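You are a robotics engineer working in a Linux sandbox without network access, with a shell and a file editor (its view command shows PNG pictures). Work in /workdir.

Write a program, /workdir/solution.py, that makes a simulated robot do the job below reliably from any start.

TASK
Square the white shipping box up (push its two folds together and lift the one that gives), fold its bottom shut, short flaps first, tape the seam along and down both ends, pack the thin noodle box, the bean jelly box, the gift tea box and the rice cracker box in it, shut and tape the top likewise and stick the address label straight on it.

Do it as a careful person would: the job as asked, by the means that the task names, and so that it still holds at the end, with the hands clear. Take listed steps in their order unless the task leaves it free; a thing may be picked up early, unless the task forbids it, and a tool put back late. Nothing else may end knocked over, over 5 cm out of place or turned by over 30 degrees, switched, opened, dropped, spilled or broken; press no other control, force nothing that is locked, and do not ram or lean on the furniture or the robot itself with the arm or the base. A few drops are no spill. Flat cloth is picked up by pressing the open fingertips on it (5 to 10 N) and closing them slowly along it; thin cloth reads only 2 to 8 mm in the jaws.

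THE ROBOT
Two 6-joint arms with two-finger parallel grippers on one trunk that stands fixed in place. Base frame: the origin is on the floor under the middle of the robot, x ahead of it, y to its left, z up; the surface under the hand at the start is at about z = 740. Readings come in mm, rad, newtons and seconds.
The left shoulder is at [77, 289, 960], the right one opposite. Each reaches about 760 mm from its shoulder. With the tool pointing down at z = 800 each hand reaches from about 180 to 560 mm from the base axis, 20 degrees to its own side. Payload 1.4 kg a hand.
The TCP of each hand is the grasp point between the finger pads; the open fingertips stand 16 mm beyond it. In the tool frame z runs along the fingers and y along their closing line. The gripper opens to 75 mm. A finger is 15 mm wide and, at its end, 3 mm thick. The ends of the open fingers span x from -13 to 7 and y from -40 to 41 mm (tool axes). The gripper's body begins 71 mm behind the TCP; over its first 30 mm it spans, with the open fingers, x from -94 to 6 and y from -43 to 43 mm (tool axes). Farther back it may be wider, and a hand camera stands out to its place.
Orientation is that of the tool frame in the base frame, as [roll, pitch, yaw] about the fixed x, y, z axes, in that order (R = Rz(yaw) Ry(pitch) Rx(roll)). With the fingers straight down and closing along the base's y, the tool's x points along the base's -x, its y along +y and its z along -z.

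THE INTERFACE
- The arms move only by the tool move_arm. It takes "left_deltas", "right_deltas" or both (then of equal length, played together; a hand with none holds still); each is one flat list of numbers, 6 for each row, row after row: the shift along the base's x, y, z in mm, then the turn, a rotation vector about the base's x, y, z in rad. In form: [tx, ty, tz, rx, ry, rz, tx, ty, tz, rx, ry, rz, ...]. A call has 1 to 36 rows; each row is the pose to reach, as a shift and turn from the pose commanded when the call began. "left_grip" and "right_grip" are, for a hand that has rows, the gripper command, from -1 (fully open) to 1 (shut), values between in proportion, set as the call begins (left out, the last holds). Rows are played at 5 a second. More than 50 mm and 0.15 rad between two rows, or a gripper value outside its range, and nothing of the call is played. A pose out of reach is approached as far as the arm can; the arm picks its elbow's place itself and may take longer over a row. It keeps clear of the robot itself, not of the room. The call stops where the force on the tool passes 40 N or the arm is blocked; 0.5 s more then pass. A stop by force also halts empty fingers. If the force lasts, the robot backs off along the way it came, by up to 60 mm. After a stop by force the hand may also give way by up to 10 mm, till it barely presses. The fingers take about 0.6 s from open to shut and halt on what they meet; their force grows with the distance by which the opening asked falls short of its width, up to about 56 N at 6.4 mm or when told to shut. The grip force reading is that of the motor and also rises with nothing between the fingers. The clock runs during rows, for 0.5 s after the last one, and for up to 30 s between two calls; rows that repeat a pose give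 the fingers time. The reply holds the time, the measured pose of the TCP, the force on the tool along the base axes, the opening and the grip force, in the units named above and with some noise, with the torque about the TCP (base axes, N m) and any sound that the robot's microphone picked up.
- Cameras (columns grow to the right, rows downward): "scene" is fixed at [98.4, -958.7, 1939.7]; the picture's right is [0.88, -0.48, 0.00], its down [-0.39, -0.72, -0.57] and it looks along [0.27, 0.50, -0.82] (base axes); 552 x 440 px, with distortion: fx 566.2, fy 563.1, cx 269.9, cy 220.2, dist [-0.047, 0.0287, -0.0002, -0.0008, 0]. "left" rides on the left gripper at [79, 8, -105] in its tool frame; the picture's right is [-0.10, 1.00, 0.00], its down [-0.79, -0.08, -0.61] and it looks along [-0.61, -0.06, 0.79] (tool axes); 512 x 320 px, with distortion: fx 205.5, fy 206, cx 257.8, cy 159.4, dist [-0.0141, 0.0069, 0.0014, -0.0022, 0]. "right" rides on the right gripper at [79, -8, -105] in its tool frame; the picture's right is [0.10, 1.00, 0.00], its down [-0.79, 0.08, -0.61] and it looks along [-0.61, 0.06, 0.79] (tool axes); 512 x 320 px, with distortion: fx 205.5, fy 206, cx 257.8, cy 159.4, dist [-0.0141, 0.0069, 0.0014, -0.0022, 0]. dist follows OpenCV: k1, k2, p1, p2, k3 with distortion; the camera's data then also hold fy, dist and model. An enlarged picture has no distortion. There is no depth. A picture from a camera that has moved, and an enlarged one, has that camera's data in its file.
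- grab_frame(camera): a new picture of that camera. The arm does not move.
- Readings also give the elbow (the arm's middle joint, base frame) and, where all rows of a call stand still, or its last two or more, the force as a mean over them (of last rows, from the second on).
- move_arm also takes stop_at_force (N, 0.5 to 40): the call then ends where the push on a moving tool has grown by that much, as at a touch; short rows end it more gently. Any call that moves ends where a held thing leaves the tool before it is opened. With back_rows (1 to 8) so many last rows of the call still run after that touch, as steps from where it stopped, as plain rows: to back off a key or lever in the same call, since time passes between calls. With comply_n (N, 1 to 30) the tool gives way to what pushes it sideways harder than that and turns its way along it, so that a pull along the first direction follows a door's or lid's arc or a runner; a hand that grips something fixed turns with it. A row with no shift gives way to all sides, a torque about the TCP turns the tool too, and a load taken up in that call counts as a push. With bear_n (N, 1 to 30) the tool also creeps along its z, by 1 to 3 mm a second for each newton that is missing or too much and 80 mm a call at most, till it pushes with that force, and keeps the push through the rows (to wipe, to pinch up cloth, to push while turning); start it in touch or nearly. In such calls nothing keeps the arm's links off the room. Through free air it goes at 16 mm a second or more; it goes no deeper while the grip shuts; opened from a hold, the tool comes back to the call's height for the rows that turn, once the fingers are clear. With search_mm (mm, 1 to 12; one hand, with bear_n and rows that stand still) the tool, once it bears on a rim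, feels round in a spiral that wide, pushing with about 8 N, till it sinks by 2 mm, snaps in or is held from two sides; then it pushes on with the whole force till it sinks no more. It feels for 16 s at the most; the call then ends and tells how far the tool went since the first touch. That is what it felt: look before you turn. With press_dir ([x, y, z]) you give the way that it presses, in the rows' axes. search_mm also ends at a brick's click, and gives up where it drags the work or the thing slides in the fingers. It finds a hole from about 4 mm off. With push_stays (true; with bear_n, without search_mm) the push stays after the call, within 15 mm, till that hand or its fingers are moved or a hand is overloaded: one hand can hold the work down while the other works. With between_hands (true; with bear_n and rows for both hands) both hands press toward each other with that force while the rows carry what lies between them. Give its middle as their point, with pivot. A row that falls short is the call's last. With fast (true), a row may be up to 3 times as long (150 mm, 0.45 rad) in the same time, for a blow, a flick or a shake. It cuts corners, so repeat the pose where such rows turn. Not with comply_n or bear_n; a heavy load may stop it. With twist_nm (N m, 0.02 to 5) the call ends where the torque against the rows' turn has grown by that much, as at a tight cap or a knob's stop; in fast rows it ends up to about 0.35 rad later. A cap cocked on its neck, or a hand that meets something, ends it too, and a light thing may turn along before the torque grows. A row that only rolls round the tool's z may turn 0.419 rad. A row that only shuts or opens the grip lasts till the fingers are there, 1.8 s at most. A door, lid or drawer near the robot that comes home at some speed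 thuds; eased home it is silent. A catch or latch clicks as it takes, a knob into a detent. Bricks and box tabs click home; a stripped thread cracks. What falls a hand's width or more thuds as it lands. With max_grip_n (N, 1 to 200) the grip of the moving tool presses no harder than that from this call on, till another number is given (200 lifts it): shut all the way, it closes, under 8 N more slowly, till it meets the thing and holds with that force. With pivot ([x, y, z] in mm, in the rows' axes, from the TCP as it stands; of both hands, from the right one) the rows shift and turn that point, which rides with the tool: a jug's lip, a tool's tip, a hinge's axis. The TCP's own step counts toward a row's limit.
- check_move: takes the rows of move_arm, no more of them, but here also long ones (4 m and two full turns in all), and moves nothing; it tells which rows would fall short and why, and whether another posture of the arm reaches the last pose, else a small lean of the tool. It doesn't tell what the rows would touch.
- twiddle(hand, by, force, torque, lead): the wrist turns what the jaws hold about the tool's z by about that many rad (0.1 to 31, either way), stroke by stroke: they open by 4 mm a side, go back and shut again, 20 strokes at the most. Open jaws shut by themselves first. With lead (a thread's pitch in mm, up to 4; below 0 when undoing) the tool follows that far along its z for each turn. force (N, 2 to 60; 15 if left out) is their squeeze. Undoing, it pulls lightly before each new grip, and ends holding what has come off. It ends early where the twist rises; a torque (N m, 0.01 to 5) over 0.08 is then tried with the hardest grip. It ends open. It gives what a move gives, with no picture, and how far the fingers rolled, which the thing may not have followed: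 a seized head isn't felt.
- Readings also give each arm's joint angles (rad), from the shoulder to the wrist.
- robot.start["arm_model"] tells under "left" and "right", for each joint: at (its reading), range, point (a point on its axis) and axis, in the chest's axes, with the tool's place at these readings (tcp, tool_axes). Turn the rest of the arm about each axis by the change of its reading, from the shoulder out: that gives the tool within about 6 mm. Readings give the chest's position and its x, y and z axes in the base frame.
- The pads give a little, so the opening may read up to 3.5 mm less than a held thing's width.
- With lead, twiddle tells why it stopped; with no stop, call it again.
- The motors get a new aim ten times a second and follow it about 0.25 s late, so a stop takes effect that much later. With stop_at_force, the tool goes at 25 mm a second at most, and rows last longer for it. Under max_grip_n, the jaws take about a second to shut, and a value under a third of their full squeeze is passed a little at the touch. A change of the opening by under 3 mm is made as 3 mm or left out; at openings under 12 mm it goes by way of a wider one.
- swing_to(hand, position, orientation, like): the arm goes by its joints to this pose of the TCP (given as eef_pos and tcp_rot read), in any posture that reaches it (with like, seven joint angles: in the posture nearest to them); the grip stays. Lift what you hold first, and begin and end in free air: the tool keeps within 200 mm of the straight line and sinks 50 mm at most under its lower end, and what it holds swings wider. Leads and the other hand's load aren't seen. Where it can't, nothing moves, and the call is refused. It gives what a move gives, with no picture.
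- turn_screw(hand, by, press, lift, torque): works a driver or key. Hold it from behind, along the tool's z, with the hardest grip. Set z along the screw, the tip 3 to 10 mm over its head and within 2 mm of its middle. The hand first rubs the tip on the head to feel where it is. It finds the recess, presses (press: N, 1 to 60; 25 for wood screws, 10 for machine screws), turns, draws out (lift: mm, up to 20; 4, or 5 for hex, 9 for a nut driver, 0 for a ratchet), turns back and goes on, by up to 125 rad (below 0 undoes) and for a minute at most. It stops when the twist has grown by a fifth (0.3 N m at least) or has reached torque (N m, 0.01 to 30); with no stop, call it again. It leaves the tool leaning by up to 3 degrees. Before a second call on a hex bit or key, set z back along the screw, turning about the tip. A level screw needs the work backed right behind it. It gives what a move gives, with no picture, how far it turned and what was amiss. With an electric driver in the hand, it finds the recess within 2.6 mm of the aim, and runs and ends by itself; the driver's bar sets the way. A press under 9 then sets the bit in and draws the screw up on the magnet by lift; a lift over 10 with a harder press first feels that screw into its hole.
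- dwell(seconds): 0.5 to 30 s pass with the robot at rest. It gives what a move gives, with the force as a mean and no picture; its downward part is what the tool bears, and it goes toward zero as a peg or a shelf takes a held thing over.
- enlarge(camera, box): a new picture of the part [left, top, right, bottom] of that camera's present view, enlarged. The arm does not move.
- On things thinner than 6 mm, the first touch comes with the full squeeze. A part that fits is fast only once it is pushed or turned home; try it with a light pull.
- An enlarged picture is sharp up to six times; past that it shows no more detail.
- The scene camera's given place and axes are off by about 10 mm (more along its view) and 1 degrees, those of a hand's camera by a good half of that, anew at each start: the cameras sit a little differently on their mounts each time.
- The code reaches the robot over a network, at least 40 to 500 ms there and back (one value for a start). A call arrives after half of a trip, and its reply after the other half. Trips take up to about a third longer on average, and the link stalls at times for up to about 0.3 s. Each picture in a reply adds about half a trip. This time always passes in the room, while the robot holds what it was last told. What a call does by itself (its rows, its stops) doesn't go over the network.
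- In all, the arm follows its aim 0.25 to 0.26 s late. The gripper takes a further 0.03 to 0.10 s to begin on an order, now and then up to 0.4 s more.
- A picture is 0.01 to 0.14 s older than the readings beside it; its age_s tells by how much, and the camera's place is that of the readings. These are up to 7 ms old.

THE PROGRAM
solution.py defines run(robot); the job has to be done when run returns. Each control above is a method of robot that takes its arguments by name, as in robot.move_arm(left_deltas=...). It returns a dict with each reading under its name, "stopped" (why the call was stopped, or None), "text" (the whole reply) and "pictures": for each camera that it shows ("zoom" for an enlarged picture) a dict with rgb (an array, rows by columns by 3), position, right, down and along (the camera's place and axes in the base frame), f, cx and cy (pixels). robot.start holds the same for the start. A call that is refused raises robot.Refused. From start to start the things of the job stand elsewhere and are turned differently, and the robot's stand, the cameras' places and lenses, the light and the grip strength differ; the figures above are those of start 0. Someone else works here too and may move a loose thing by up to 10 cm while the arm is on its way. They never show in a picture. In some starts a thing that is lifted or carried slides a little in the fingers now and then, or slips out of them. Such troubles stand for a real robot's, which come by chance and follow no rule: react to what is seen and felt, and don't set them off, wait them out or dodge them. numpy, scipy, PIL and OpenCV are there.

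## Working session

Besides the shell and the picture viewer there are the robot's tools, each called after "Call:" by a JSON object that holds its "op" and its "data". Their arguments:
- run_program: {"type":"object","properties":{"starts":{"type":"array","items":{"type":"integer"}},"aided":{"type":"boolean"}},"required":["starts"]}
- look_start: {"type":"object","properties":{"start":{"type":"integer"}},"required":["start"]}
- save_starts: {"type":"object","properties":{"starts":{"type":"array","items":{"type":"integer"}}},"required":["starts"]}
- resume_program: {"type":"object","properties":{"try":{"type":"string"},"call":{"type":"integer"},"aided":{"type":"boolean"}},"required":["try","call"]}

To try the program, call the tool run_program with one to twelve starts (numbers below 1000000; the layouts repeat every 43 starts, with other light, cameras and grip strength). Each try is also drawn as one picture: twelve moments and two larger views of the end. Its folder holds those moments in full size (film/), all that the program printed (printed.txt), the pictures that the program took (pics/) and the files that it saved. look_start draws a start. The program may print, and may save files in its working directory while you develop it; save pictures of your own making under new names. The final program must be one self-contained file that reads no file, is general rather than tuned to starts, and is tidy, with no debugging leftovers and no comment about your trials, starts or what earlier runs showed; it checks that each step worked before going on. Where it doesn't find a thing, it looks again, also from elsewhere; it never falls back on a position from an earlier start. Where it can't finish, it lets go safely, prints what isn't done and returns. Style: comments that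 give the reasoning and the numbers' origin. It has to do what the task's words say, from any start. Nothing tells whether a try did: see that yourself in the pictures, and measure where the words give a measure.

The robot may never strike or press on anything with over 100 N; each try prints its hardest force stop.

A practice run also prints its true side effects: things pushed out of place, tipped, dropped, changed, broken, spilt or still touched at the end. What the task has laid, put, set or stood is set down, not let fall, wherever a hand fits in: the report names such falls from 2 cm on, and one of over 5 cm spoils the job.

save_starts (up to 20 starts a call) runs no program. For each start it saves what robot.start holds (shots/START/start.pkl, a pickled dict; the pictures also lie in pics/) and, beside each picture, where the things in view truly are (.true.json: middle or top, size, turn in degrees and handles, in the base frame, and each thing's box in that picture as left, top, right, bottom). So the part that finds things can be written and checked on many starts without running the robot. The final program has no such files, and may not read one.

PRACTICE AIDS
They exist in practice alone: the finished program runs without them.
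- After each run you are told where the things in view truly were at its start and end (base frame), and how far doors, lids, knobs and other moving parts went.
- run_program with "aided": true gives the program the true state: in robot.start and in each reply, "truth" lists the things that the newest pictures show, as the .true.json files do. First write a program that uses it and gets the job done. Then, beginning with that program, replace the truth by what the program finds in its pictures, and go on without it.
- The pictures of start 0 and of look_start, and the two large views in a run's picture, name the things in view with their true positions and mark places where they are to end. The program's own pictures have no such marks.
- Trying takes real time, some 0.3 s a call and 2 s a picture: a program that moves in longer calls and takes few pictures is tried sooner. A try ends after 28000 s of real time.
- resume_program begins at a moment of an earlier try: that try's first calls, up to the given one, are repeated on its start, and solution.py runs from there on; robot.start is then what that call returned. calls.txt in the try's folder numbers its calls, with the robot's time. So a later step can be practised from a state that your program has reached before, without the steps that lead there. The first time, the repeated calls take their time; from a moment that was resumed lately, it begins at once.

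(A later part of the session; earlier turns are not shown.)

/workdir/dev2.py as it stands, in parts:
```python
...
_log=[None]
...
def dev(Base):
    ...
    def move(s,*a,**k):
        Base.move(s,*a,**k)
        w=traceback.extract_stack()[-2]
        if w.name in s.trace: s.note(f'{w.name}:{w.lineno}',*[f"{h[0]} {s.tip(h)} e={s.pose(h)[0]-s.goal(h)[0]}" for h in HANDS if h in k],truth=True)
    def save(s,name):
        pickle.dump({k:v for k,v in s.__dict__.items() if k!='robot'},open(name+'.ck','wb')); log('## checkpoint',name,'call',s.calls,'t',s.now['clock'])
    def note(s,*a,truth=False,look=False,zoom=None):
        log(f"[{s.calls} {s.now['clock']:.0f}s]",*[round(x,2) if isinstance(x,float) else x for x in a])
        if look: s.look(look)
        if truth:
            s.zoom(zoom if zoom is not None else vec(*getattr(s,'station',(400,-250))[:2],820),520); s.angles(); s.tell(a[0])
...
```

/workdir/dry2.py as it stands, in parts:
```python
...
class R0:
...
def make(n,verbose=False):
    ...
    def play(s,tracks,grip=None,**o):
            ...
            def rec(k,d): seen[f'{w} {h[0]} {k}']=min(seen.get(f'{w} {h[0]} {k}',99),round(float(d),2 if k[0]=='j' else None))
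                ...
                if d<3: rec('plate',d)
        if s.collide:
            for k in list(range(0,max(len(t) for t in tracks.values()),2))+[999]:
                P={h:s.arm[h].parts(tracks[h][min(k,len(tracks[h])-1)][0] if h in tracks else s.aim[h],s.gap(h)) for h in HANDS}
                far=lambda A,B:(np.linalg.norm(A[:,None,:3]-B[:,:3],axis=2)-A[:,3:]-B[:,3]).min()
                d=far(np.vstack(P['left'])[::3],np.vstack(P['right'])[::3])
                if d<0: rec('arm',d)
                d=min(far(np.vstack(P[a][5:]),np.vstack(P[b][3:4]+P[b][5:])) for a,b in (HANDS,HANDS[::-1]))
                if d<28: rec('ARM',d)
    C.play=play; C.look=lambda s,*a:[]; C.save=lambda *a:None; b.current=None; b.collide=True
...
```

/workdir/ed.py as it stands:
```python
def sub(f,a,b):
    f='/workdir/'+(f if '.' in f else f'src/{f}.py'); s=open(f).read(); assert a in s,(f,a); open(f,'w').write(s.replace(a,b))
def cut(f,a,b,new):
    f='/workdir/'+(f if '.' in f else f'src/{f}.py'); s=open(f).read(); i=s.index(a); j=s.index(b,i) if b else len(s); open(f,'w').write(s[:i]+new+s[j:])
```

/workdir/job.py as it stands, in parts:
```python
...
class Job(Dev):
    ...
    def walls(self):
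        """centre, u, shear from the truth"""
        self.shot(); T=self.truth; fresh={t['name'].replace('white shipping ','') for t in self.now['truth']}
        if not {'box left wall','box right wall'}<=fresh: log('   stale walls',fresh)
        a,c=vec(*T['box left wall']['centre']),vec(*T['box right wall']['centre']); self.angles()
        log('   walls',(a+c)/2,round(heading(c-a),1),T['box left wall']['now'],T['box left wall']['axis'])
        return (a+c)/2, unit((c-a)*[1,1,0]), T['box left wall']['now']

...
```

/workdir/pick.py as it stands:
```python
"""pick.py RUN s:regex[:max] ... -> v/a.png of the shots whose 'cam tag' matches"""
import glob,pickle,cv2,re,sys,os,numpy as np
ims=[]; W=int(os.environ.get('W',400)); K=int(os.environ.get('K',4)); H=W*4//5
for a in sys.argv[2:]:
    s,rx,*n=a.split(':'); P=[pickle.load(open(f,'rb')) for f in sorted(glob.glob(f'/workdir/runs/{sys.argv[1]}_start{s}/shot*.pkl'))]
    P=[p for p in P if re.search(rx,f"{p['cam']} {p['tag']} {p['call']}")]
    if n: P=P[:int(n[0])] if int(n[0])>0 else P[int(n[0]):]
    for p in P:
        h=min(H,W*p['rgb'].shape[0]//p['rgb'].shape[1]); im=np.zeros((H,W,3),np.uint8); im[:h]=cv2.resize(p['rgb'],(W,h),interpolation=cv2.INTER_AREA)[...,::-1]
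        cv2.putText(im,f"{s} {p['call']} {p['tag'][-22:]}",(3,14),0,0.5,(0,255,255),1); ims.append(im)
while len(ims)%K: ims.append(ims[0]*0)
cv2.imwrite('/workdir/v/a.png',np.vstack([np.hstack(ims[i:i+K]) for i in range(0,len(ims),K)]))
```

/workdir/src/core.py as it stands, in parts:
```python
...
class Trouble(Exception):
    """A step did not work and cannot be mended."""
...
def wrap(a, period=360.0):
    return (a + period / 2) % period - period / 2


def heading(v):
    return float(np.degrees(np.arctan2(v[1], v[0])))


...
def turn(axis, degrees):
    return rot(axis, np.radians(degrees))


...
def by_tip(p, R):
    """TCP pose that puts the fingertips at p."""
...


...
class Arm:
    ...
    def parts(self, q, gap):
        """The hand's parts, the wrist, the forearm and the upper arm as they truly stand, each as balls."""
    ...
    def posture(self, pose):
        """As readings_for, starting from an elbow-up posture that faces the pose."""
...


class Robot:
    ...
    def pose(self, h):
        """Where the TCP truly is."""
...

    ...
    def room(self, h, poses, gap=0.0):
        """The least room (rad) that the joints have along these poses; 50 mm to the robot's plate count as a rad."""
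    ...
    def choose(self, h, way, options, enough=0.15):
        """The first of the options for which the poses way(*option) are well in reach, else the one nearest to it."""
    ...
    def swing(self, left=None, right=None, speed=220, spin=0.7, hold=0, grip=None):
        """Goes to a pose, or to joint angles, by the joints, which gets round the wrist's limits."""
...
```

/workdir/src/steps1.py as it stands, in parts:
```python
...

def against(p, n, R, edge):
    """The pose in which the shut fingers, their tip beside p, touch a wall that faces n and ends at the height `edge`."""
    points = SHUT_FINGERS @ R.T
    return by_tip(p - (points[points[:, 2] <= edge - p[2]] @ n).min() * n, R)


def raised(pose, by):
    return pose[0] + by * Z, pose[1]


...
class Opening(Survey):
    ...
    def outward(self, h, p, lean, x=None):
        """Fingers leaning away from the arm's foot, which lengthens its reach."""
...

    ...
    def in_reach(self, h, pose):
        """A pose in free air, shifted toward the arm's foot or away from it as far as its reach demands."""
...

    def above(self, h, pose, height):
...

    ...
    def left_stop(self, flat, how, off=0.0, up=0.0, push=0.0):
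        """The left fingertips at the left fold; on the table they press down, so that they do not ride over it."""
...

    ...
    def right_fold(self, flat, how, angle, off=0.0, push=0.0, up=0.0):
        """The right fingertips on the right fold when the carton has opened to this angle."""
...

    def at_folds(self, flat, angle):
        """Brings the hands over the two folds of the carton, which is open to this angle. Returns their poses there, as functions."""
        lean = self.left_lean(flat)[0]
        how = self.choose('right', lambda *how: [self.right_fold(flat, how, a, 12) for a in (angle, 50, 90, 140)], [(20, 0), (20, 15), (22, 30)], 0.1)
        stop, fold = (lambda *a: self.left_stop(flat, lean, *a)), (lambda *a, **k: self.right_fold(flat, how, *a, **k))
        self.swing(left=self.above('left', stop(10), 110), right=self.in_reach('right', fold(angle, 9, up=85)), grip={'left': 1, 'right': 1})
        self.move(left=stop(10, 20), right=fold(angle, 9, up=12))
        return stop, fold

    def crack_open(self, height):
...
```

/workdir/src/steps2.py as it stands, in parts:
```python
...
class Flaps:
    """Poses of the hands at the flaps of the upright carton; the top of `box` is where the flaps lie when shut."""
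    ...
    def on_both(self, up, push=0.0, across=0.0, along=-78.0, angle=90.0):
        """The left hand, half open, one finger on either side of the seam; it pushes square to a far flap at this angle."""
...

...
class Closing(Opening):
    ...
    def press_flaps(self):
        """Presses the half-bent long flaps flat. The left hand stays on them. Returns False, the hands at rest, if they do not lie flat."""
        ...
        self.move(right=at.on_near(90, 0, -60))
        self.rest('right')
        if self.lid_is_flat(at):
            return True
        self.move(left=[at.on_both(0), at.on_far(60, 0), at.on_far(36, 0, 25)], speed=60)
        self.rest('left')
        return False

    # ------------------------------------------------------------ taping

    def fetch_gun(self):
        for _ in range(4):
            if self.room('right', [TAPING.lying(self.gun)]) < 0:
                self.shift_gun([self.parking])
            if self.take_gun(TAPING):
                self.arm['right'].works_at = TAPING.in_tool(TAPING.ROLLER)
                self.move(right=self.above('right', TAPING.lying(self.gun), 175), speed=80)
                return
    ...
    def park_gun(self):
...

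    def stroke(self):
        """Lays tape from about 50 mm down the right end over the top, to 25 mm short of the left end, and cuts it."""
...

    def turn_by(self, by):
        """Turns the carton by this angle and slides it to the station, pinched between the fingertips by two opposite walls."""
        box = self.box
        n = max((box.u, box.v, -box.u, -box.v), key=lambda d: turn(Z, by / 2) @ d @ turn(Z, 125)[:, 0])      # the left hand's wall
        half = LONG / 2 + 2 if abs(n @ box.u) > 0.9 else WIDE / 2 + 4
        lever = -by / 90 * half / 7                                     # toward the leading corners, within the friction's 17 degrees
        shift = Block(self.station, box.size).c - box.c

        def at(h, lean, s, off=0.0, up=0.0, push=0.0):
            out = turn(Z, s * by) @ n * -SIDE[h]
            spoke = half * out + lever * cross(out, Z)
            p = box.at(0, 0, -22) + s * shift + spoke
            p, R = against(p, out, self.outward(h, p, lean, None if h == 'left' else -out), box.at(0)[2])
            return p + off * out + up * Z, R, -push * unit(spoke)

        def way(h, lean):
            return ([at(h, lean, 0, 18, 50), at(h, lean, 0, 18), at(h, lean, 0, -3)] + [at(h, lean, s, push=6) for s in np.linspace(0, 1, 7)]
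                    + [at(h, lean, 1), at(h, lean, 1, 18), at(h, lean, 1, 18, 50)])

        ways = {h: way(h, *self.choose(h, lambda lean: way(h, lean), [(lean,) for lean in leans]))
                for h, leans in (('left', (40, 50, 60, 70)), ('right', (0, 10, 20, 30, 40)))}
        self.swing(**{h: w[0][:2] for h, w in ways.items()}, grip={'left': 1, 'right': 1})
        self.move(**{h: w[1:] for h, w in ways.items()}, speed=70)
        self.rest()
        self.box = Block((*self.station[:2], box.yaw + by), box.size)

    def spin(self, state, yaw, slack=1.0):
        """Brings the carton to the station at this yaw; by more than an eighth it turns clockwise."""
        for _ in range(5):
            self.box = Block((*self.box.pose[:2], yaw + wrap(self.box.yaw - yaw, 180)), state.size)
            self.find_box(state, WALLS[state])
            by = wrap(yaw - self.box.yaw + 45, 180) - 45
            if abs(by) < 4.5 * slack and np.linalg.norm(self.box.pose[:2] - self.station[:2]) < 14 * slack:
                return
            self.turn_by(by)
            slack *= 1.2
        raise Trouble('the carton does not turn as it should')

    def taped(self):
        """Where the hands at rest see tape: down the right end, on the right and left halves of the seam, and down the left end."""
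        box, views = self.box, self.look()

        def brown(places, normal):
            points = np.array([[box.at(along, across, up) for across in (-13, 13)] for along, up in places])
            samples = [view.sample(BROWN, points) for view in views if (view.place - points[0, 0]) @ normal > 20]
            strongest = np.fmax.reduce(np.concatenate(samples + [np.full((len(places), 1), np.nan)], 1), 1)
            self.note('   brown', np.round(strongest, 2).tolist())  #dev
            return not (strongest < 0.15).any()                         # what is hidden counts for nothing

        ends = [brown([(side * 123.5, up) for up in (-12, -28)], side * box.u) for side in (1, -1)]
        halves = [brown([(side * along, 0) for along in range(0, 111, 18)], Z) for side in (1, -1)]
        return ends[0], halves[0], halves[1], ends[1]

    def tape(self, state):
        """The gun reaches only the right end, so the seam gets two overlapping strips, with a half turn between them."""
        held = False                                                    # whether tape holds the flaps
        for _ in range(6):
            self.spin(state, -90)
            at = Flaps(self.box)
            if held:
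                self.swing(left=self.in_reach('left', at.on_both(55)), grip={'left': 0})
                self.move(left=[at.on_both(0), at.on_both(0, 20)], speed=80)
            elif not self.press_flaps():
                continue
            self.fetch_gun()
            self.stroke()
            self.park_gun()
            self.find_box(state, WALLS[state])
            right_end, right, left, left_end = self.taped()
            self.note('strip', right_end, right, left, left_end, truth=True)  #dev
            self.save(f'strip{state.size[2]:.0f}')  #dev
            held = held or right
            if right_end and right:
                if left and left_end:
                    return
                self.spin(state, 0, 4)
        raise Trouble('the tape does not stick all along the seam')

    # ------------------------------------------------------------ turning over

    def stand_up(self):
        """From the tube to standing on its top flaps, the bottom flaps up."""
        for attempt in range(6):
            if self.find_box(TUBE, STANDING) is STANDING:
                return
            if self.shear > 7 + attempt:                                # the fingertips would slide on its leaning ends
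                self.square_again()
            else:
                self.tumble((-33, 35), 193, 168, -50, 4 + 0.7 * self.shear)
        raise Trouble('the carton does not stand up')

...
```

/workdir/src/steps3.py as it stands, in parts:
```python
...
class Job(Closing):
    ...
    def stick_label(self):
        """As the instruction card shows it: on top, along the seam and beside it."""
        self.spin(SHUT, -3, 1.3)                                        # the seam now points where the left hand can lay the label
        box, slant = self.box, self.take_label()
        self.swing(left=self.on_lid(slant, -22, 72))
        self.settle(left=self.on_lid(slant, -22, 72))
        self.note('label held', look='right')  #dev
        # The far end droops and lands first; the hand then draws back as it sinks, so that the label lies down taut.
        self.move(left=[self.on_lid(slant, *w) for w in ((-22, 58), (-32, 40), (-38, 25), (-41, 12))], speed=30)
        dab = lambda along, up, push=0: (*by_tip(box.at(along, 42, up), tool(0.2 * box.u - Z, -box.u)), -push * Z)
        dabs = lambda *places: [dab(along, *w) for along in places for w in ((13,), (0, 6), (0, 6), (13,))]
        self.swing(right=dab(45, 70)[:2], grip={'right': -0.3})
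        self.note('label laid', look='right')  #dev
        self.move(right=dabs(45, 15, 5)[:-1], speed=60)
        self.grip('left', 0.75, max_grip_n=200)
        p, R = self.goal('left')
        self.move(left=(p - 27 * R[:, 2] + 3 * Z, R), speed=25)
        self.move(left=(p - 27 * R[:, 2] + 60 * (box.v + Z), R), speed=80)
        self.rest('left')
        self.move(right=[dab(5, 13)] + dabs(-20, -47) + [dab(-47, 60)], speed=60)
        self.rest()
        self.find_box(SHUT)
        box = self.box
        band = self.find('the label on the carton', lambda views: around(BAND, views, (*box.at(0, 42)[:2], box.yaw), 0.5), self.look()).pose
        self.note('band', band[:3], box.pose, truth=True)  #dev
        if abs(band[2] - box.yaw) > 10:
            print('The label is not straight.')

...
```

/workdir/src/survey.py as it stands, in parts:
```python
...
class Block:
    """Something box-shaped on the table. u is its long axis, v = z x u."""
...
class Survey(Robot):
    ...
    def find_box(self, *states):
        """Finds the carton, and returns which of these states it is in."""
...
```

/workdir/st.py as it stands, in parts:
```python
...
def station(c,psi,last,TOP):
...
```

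```bash
cd /workdir && grep -a FAILED runs/073_start{1,3,4,7,12}/log.txt | cut -c1-330; cat > /tmp/c.py <<'E'
import sys; sys.path.insert(0,'/workdir')
from dev2 import *
import dev2; dev2._log[0]=sys.stdout
names=['f','f','palm','motor','stalk','wrist','fore','upper']
for s in (1,3,4,7,12):
    b=dev(Job)(None,f'/workdir/runs/073_start{s}/strip189.ck')
    def sw(self,left=None,right=None,**k):
        q={h:self.arm[h].posture(p)[0] for h,p in (('left',left),('right',right))}
        P={h:self.arm[h].parts(q[h],0) for h in HANDS}
        far=lambda A,B:(np.linalg.norm(A[:,None,:3]-B[:,:3],axis=2)-A[:,3:]-B[:,3]).min()
        d=sorted((round(far(A,B)),names[i],names[j]) for i,A in enumerate(P['left']) for j,B in enumerate(P['right']))
        print(s,self.box.pose,left[0],right[0],d[:4]); raise Trouble()
    type(b).swing=sw
    try: b.turn_by(-90)
    except Trouble: pass
E
python3 /tmp/c.py
```

```text
runs/073_start1/log.txt:FAILED taping the bottom Trouble('left hand out of reach, approached as far as the arm can: row 20 (row 20: the arm would meet the other arm; short by 19.0 mm and 0.017 rad)') <lambda>:245 tape:283 spin:242 turn_by:229 swing:358 play:289
runs/073_start3/log.txt:FAILED taping the bottom Trouble('left hand out of reach, approached as far as the arm can: row 20 (row 20: the arm would meet the other arm; short by 33.0 mm and 0.017 rad)') <lambda>:245 tape:283 spin:242 turn_by:229 swing:358 play:289
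runs/073_start4/log.txt:FAILED taping the bottom Trouble('left hand out of reach, approached as far as the arm can: row 21 (row 21: the arm would meet the other arm; short by 27.0 mm and 0.017 rad)') <lambda>:245 tape:283 spin:242 turn_by:229 swing:358 play:289
runs/073_start7/log.txt:FAILED taping the bottom Trouble('left hand out of reach, approached as far as the arm can: row 20 (row 20: the arm would meet the other arm; short by 31.0 mm and 0.017 rad)') <lambda>:245 tape:283 spin:242 turn_by:229 swing:358 play:289
runs/073_start12/log.txt:FAILED taping the bottom Trouble('left hand out of reach, approached as far as the arm can: row 19 (row 19: the arm would meet the other arm; short by 10.0 mm and 0.0 rad)') <lambda>:245 tape:283 spin:242 turn_by:229 swing:358 play:289
1 [ 399.  -236.1  -88.9] [ 279.2 -216.3  969.6] [ 515.3 -247.2  972.3] [(24, 'wrist', 'fore'), (29, 'wrist', 'upper'), (35, 'palm', 'upper'), (54, 'f', 'upper')]
3 [ 402.  -232.6  -87.6] [ 281.9 -215.5  969.6] [ 518.5 -240.9  972.3] [(21, 'wrist', 'fore'), (26, 'wrist', 'upper'), (34, 'palm', 'upper'), (53, 'f', 'upper')]
4 [ 404.6 -276.2  -87.2] [ 285.2 -257.9  967.6] [ 520.4 -283.3  972.3] [(25, 'palm', 'upper'), (28, 'wrist', 'upper'), (29, 'wrist', 'fore'), (44, 'f', 'upper')]
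7 [ 401.1 -264.6  -88.3] [ 281.3 -245.9  969.6] [ 516.8 -274.1  972.3] [(8, 'wrist', 'fore'), (12, 'wrist', 'upper'), (31, 'palm', 'upper'), (47, 'motor', 'upper')]
12 [ 407.4 -228.5  -88.3] [ 287.3 -210.   969.6] [ 523.8 -238.4  972.3] [(24, 'wrist', 'fore'), (29, 'wrist', 'upper'), (34, 'palm', 'upper'), (47, 'palm', 'fore')]
```

```bash
cd /workdir && python3 - <<'E'
from ed import *
cut('steps1','def against(','def raised(','''def against(p, n, R, edge):
    """The pose in which the shut fingers, their tip as high as p, touch a wall over p; it faces n and ends at the height `edge`."""
    points = SHUT_FINGERS @ R.T
    points = points[points[:, 2] <= edge - p[2]]
    depth = points @ n
    return by_tip(p - points[depth < depth.min() + 1].mean(0) * [1, 1, 0], R)


''')
sub('dry2.py',"if d<28: rec('ARM',d)","if d<60: rec('ARM',d)")
E
cat > /tmp/c.py <<'E'
import sys; sys.path.insert(0,'/workdir')
from dev2 import *
import dev2; dev2._log[0]=sys.stdout
b=dev(Job)(None,f'/workdir/runs/073_start7/strip189.ck')
far=lambda A,B:(np.linalg.norm(A[:,None,:3]-B[:,:3],axis=2)-A[:,3:]-B[:,3]).min()
for c in ((400,-275),(415,-295),(400,-225),(450,-235)):
 for H in (189,105):
  for half in (89,122):
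    out=[]
    for hd in (45,55,65,135,145,155):
        q={};r={}
        for h,leans in (('left', (40, 50, 60, 70)), ('right', (0, 10, 20, 30, 40))):
            o=turn(Z,hd)[:,0]*-SIDE[h]; p=vec(*c,TABLE+H-22)+half*o
            def way(lean):
                P,R=against(p,o,b.outward(h,p,lean,None if h=='left' else -o),TABLE+H); return [(P,R),(P+18*o+50*Z,R)]
            lean,=b.choose(h,way,[(l,) for l in leans]); q[h]=[b.arm[h].posture(x)[0] for x in way(lean)]; r[h]=(lean,round(b.room(h,way(lean)),2))
        d=min(far(np.vstack(P[a][5:]),np.vstack(P[e][3:4]+P[e][5:])) for k in (0,1) for P in [{h:b.arm[h].parts(q[h][k],0) for h in HANDS}] for a,e in (HANDS,HANDS[::-1]))
        out.append(f"{hd}: {d:.0f} {r['left'][0]}/{r['left'][1]} {r['right'][0]}/{r['right'][1]}")
    print(c,H,half,' | '.join(out))
E
python3 /tmp/c.py
```

```text
(400, -275) 189 89 45: 239 60/0.4 40/0.17 | 55: 202 50/0.6 0/0.17 | 65: 194 40/0.22 0/0.17 | 135: 111 40/0.78 20/0.44 | 145: 89 40/0.72 20/0.4 | 155: 60 40/0.62 20/0.38
(400, -275) 189 122 45: 270 60/0.42 20/0.17 | 55: 259 50/0.49 0/0.17 | 65: 256 40/0.44 0/0.17 | 135: 135 40/0.95 20/0.37 | 145: 102 40/0.92 20/0.32 | 155: 69 40/0.83 20/0.27
(400, -275) 105 89 45: 217 50/0.28 30/0.1 | 55: 183 40/0.46 0/0.19 | 65: 194 40/0.66 0/0.38 | 135: 115 40/1.0 0/0.18 | 145: 100 40/0.98 10/0.44 | 155: 71 40/0.86 10/0.4
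(400, -275) 105 122 45: 263 50/0.31 20/0.17 | 55: 249 40/0.56 0/0.3 | 65: 257 40/0.78 0/0.49 | 135: 138 40/0.75 10/0.4 | 145: 105 40/0.53 10/0.34 | 155: 71 40/0.36 10/0.28
(415, -295) 189 89 45: 239 70/0.53 40/0.2 | 55: 203 50/0.28 0/0.17 | 65: 214 50/0.53 0/0.15 | 135: 103 40/0.56 20/0.39 | 145: 77 40/0.48 20/0.36 | 155: 47 40/0.33 20/0.32
(415, -295) 189 122 45: 269 70/0.54 10/0.17 | 55: 272 60/0.52 0/0.17 | 65: 270 50/0.67 0/0.15 | 135: 123 40/0.83 20/0.31 | 145: 91 40/0.76 20/0.24 | 155: 62 40/0.63 20/0.19
(415, -295) 105 89 45: 220 60/0.34 30/0.14 | 55: 203 50/0.64 0/0.24 | 65: 195 40/0.35 0/0.42 | 135: 118 40/0.83 10/0.42 | 145: 88 40/0.78 10/0.38 | 155: 57 40/0.71 10/0.34
(415, -295) 105 122 45: 259 60/0.36 10/0.17 | 55: 250 40/0.16 0/0.34 | 65: 257 40/0.54 0/0.48 | 135: 127 40/1.0 10/0.32 | 145: 93 40/0.81 10/0.25 | 155: 59 40/0.64 10/0.17
(400, -225) 189 89 45: 240 50/0.43 40/-0.01 | 55: 232 40/0.51 40/0.19 | 65: 188 40/0.69 0/0.17 | 135: 133 40/0.97 10/0.17 | 145: 110 40/0.96 20/0.42 | 155: 87 40/0.94 20/0.38
(400, -225) 189 122 45: 301 50/0.44 40/0.12 | 55: 246 40/0.33 10/0.15 | 65: 254 40/0.79 0/0.17 | 135: 163 40/1.0 20/0.39 | 145: 134 40/1.0 20/0.34 | 155: 100 40/0.98 20/0.28
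(400, -225) 105 89 45: 237 40/0.33 40/-0.01 | 55: 215 40/0.84 30/0.13 | 65: 188 40/0.97 0/0.22 | 135: 143 40/1.0 0/0.2 | 145: 129 40/0.88 10/0.45 | 155: 99 40/0.76 10/0.41
(400, -225) 105 122 45: 279 40/0.34 30/0.04 | 55: 246 40/0.71 10/0.15 | 65: 254 40/1.0 0/0.33 | 135: 170 40/0.63 10/0.42 | 145: 138 40/0.42 10/0.36 | 155: 104 40/0.32 10/0.29
(450, -235) 189 89 45: 237 60/0.32 40/-0.03 | 55: 238 60/0.59 40/0.17 | 65: 210 50/0.73 10/0.24 | 135: 122 40/0.85 20/0.32 | 145: 99 40/0.81 20/0.25 | 155: 73 40/0.74 20/0.17
(450, -235) 189 122 45: 297 60/0.3 40/0.07 | 55: 272 60/0.63 20/0.17 | 65: 256 40/0.35 10/0.33 | 135: 152 40/0.97 20/0.19 | 145: 126 40/0.95 30/0.53 | 155: 95 40/0.92 30/0.46
(450, -235) 105 89 45: 234 50/0.17 40/-0.02 | 55: 233 50/0.5 40/0.17 | 65: 187 40/0.62 0/0.22 | 135: 139 40/1.0 10/0.33 | 145: 112 40/1.0 10/0.26 | 155: 77 40/1.0 10/0.17
(450, -235) 105 122 45: 297 60/0.59 40/0.07 | 55: 264 50/0.56 20/0.17 | 65: 252 40/0.72 0/0.31 | 135: 160 40/1.0 10/0.19 | 145: 132 40/1.0 20/0.49 | 155: 94 40/1.0 20/0.41
```

```bash
cd /workdir && cp -r src src_073 && python3 - <<'E'
from ed import *
# ---- turning
cut('steps2','    def turn_by(self, by):','        half = LONG','''    def turn_by(self, by):
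        """Turns the carton and slides it to the station, pinched between the fingertips by two opposite walls.

        The left hand's wall has to face between 55 and 152 degrees, or the arms cross; so the turn may fall short of `by`."""
        box = self.box
        n = max((box.u, box.v, -box.u, -box.v), key=lambda d: d @ turn(Z, 107 if by < 0 else 80) @ X)
        by = max(by, 55 - heading(n))
''')
sub('steps2','''            self.move(**{h: w[1:] for h, w in ways.items()}, speed=70)
'''[4:],'''        self.move(**{h: w[1:] for h, w in ways.items()}, speed=70)
''')
cut('steps2','    def spin(self','    def taped(self)','''    def spin(self, state, yaw, further=0, slack=1.0):
        """Brings the carton to the station at this yaw, clockwise unless it is just past it, and by `further` degrees more."""
        self.box = Block((*self.box.pose[:2], yaw + further + wrap(self.box.yaw - yaw - 60, 180) + 60), state.size)
        for attempt in range(8):
            self.find_box(state, WALLS[state])
            by, allowed = yaw - self.box.yaw, slack * (1 + attempt / 12)
            if abs(by) < 4.5 * allowed and np.linalg.norm(self.box.pose[:2] - self.station[:2]) < 14 * allowed:
                return
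            self.turn_by(by)
        raise Trouble('the carton does not turn as it should')

''')
cut('steps2','    def tape(self, state):','    # ------------------------------------------------------------ turning over','''    def tape(self, state):
        """The gun reaches only the right end, so the seam gets two overlapping strips, with a half turn between them."""
        self.clear_gun()
        further = 0
        for _ in range(8):
            self.spin(state, -90, further)
            right_end, right, left, left_end = self.taped()
            self.note('strip', right_end, right, left, left_end, truth=True)  #dev
            self.save(f'strip{state.size[2]:.0f}_{self.calls}')  #dev
            further = 180 * (right_end and right)
            if further and left and left_end:
                return
            if not further and self.hold_flaps(left):
                self.fetch_gun()
                self.stroke()
                self.park_gun()
        raise Trouble('the tape does not stick all along the seam')

''')
sub('steps2','''    # ------------------------------------------------------------ taping
''','''    def hold_flaps(self, taped):
        """Puts the left hand on the seam, where it also keeps the carton from sliding under the gun."""
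        if not taped:
            return self.press_flaps()
        at = Flaps(self.box)
        self.swing(left=self.in_reach('left', at.on_both(55)), grip={'left': 0})
        self.move(left=[at.on_both(0), at.on_both(0, 20)], speed=80)
        return True

    # ------------------------------------------------------------ taping
''')
sub('steps2','4 + 0.7 * self.shear','9 + 0.5 * self.shear')
sub('steps3','self.spin(SHUT, -3, 1.3)                                        #','self.spin(SHUT, -3, slack=1.3)                                  #')
# ---- at the folds
cut('steps1',"        how = self.choose('right', lambda *how: [self.right_fold(flat","        self.move(left=stop(10, 20)",'''        high = max(35, 85 - angle)
        how = self.choose('right', lambda *how: [self.right_fold(flat, how, angle, 9, up=high)] + [self.right_fold(flat, how, a, 12) for a in (angle, 50, 90, 140)],
                          [(20, 0), (20, 15), (22, 30), (26, 45), (32, 60)][:3 if angle < 10 else None], 0.1)
        stop, fold = (lambda *a: self.left_stop(flat, lean, *a)), (lambda *a, **k: self.right_fold(flat, how, *a, **k))
        self.swing(left=self.above('left', stop(10), 110), right=self.in_reach('right', fold(angle, 9, up=high)), grip={'left': 1, 'right': 1})
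''')
E
cat > /tmp/c.py <<'E'
import sys; sys.path.insert(0,'/workdir')
from dev2 import *
import dev2; dev2._log[0]=sys.stdout
b=dev(Job)(None,f'/workdir/runs/073_start5/s2.ck')
print(b.station)
for c in ((429,-192,-90),(400,-235,-90),(400,-275,-90),(440,-160,-80),(380,-300,-100)):
  for angle in (40,70,80):
    f=vec(*c)
    print(c,angle,[(how,[round(b.room('right',[p]),2) for p in [b.right_fold(f,how,angle,9,up=max(35,85-angle))]+[b.right_fold(f,how,a,12) for a in (angle,90,140)]]) for how in [(20, 0), (20, 15), (22, 30), (26, 45)]])
E
python3 /tmp/c.py | sed 's/np.float64//g; s/[()]//g'
```

```text
[ 433. -255.  -90.]
429, -192, -90 40 [20, 0, [-0.1, 0.07, 0.1, 0.47], 20, 15, [0.05, 0.21, 0.24, 0.61], 22, 30, [0.21, 0.36, 0.39, 0.78], 26, 45, [0.41, 0.55, 0.59, 0.99]]
429, -192, -90 70 [20, 0, [-0.09, 0.05, 0.1, 0.47], 20, 15, [0.06, 0.18, 0.24, 0.61], 22, 30, [0.21, 0.33, 0.39, 0.78], 26, 45, [0.41, 0.53, 0.59, 0.99]]
429, -192, -90 80 [20, 0, [-0.07, 0.07, 0.1, 0.47], 20, 15, [0.08, 0.2, 0.24, 0.61], 22, 30, [0.23, 0.35, 0.39, 0.78], 26, 45, [0.43, 0.55, 0.59, 0.99]]
400, -235, -90 40 [20, 0, [-0.13, 0.04, 0.1, 0.49], 20, 15, [0.01, 0.16, 0.22, 0.62], 22, 30, [0.15, 0.29, 0.35, 0.77], 26, 45, [0.33, 0.47, 0.53, 0.94]]
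400, -235, -90 70 [20, 0, [-0.1, 0.03, 0.1, 0.49], 20, 15, [0.03, 0.15, 0.22, 0.62], 22, 30, [0.17, 0.29, 0.35, 0.77], 26, 45, [0.34, 0.46, 0.53, 0.94]]
400, -235, -90 80 [20, 0, [-0.07, 0.06, 0.1, 0.49], 20, 15, [0.05, 0.18, 0.22, 0.62], 22, 30, [0.19, 0.31, 0.35, 0.77], 26, 45, [0.37, 0.49, 0.53, 0.94]]
400, -275, -90 40 [20, 0, [-0.36, -0.13, 0.02, 0.45], 20, 15, [-0.16, 0.02, 0.15, 0.57], 22, 30, [0.01, 0.16, 0.28, 0.72], 26, 45, [0.2, 0.35, 0.45, 0.91]]
400, -275, -90 70 [20, 0, [-0.21, -0.07, 0.02, 0.45], 20, 15, [-0.07, 0.06, 0.15, 0.57], 22, 30, [0.07, 0.2, 0.28, 0.72], 26, 45, [0.25, 0.37, 0.45, 0.91]]
400, -275, -90 80 [20, 0, [-0.16, -0.03, 0.02, 0.45], 20, 15, [-0.03, 0.1, 0.15, 0.57], 22, 30, [0.11, 0.23, 0.28, 0.72], 26, 45, [0.28, 0.4, 0.45, 0.91]]
440, -160, -80 40 [20, 0, [-0.28, -0.23, -0.06, 0.36], 20, 15, [-0.25, -0.05, 0.1, 0.51], 22, 30, [-0.01, 0.17, 0.28, 0.69], 26, 45, [0.26, 0.4, 0.5, 0.91]]
440, -160, -80 70 [20, 0, [-0.36, -0.18, -0.06, 0.36], 20, 15, [-0.14, 0.01, 0.1, 0.51], 22, 30, [0.06, 0.2, 0.28, 0.69], 26, 45, [0.3, 0.42, 0.5, 0.91]]
440, -160, -80 80 [20, 0, [-0.33, -0.13, -0.06, 0.36], 20, 15, [-0.1, 0.05, 0.1, 0.51], 22, 30, [0.1, 0.23, 0.28, 0.69], 26, 45, [0.33, 0.45, 0.5, 0.91]]
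380, -300, -100 40 [20, 0, [-0.07, 0.08, 0.13, 0.53], 20, 15, [0.04, 0.19, 0.24, 0.65], 22, 30, [0.16, 0.31, 0.36, 0.79], 26, 45, [0.32, 0.47, 0.52, 0.84]]
380, -300, -100 70 [20, 0, [-0.06, 0.07, 0.13, 0.53], 20, 15, [0.05, 0.18, 0.24, 0.65], 22, 30, [0.17, 0.29, 0.36, 0.79], 26, 45, [0.33, 0.45, 0.52, 0.84]]
380, -300, -100 80 [20, 0, [-0.04, 0.09, 0.13, 0.53], 20, 15, [0.07, 0.2, 0.24, 0.65], 22, 30, [0.2, 0.32, 0.36, 0.79], 26, 45, [0.35, 0.48, 0.52, 0.84]]
```

```bash
cd /workdir && python3 - <<'E'
from ed import *
cut('steps1',"        high = max(35, 85 - angle)","        self.move(left=stop(10, 20)",'''        how = self.choose('right', lambda *how: [self.right_fold(flat, how, a, 12) for a in (angle, 50, 90, 140)],
                          [(20, 0), (20, 15), (22, 30), (26, 45)][:3 if angle < 10 else None], 0.1)
        stop, fold = (lambda *a: self.left_stop(flat, lean, *a)), (lambda *a, **k: self.right_fold(flat, how, *a, **k))
        over = fold(angle, 9, up=85) if angle < 10 else self.right_fold(flat, (26, 45), angle, 9, up=45)
        self.swing(left=self.above('left', stop(10), 110), right=self.in_reach('right', over), grip={'left': 1, 'right': 1})
''')
E
grep -a MOVED runs/07[23]*/log.txt | cut -c1-250; grep -a "heard" runs/07[123]*/log.txt | grep -v "rip\|snap" | cut -c1-120
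```

```text
runs/072_start12/log.txt:[72 135s]    MOVED [('rice cracker box', array([296.4, 311.6, 165.6]), array([295.9, 301.2, 169.1]))]
runs/072_start12/log.txt:[304 599s]    MOVED [('rice cracker box', array([299.3, 301.5, 168.1]), array([297.2, 307.9, 172.4]))]
runs/073_start12/log.txt:[72 133s]    MOVED [('rice cracker box', array([296.2, 311.5, -13.8]), array([295.2, 300.2, -10.1]))]
runs/073_start5/log.txt:[73 154s]    MOVED [('rice cracker box', array([438.2, 200.7,  93.1]), array([432. , 202.3,  92.1]))]
runs/072_start12/log.txt:   ~ heard: thud call 334
```

```bash
cd /workdir && python3 pick.py 071 '9:right .*put_in>note' '9:right .*rest|right .*straighten:-2' '9:left .*straighten:-2'
```

```text
(no output)
```

View /workdir/v/a.png

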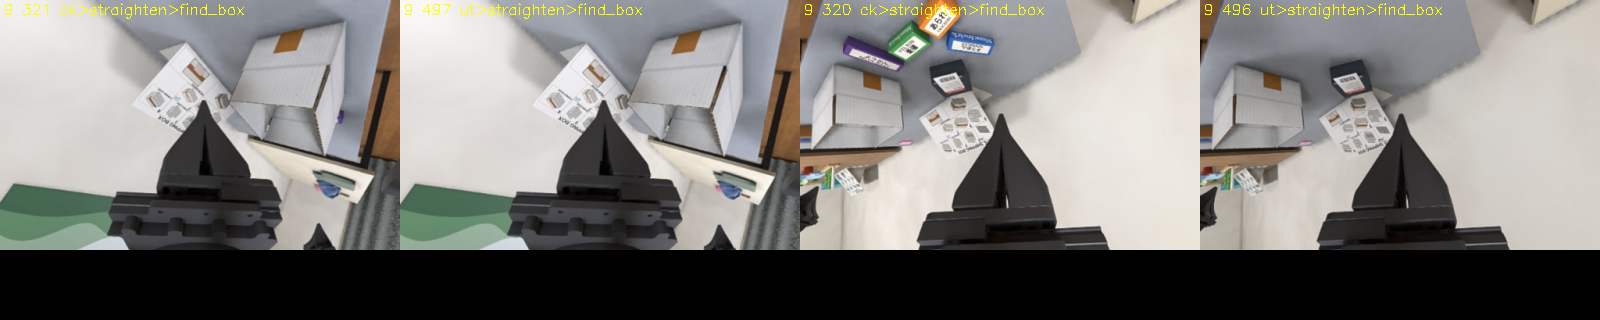

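```bash
cd /workdir && python3 pick.py 071 '9:right .*put_in \d+'
```

```text
(no output)
```

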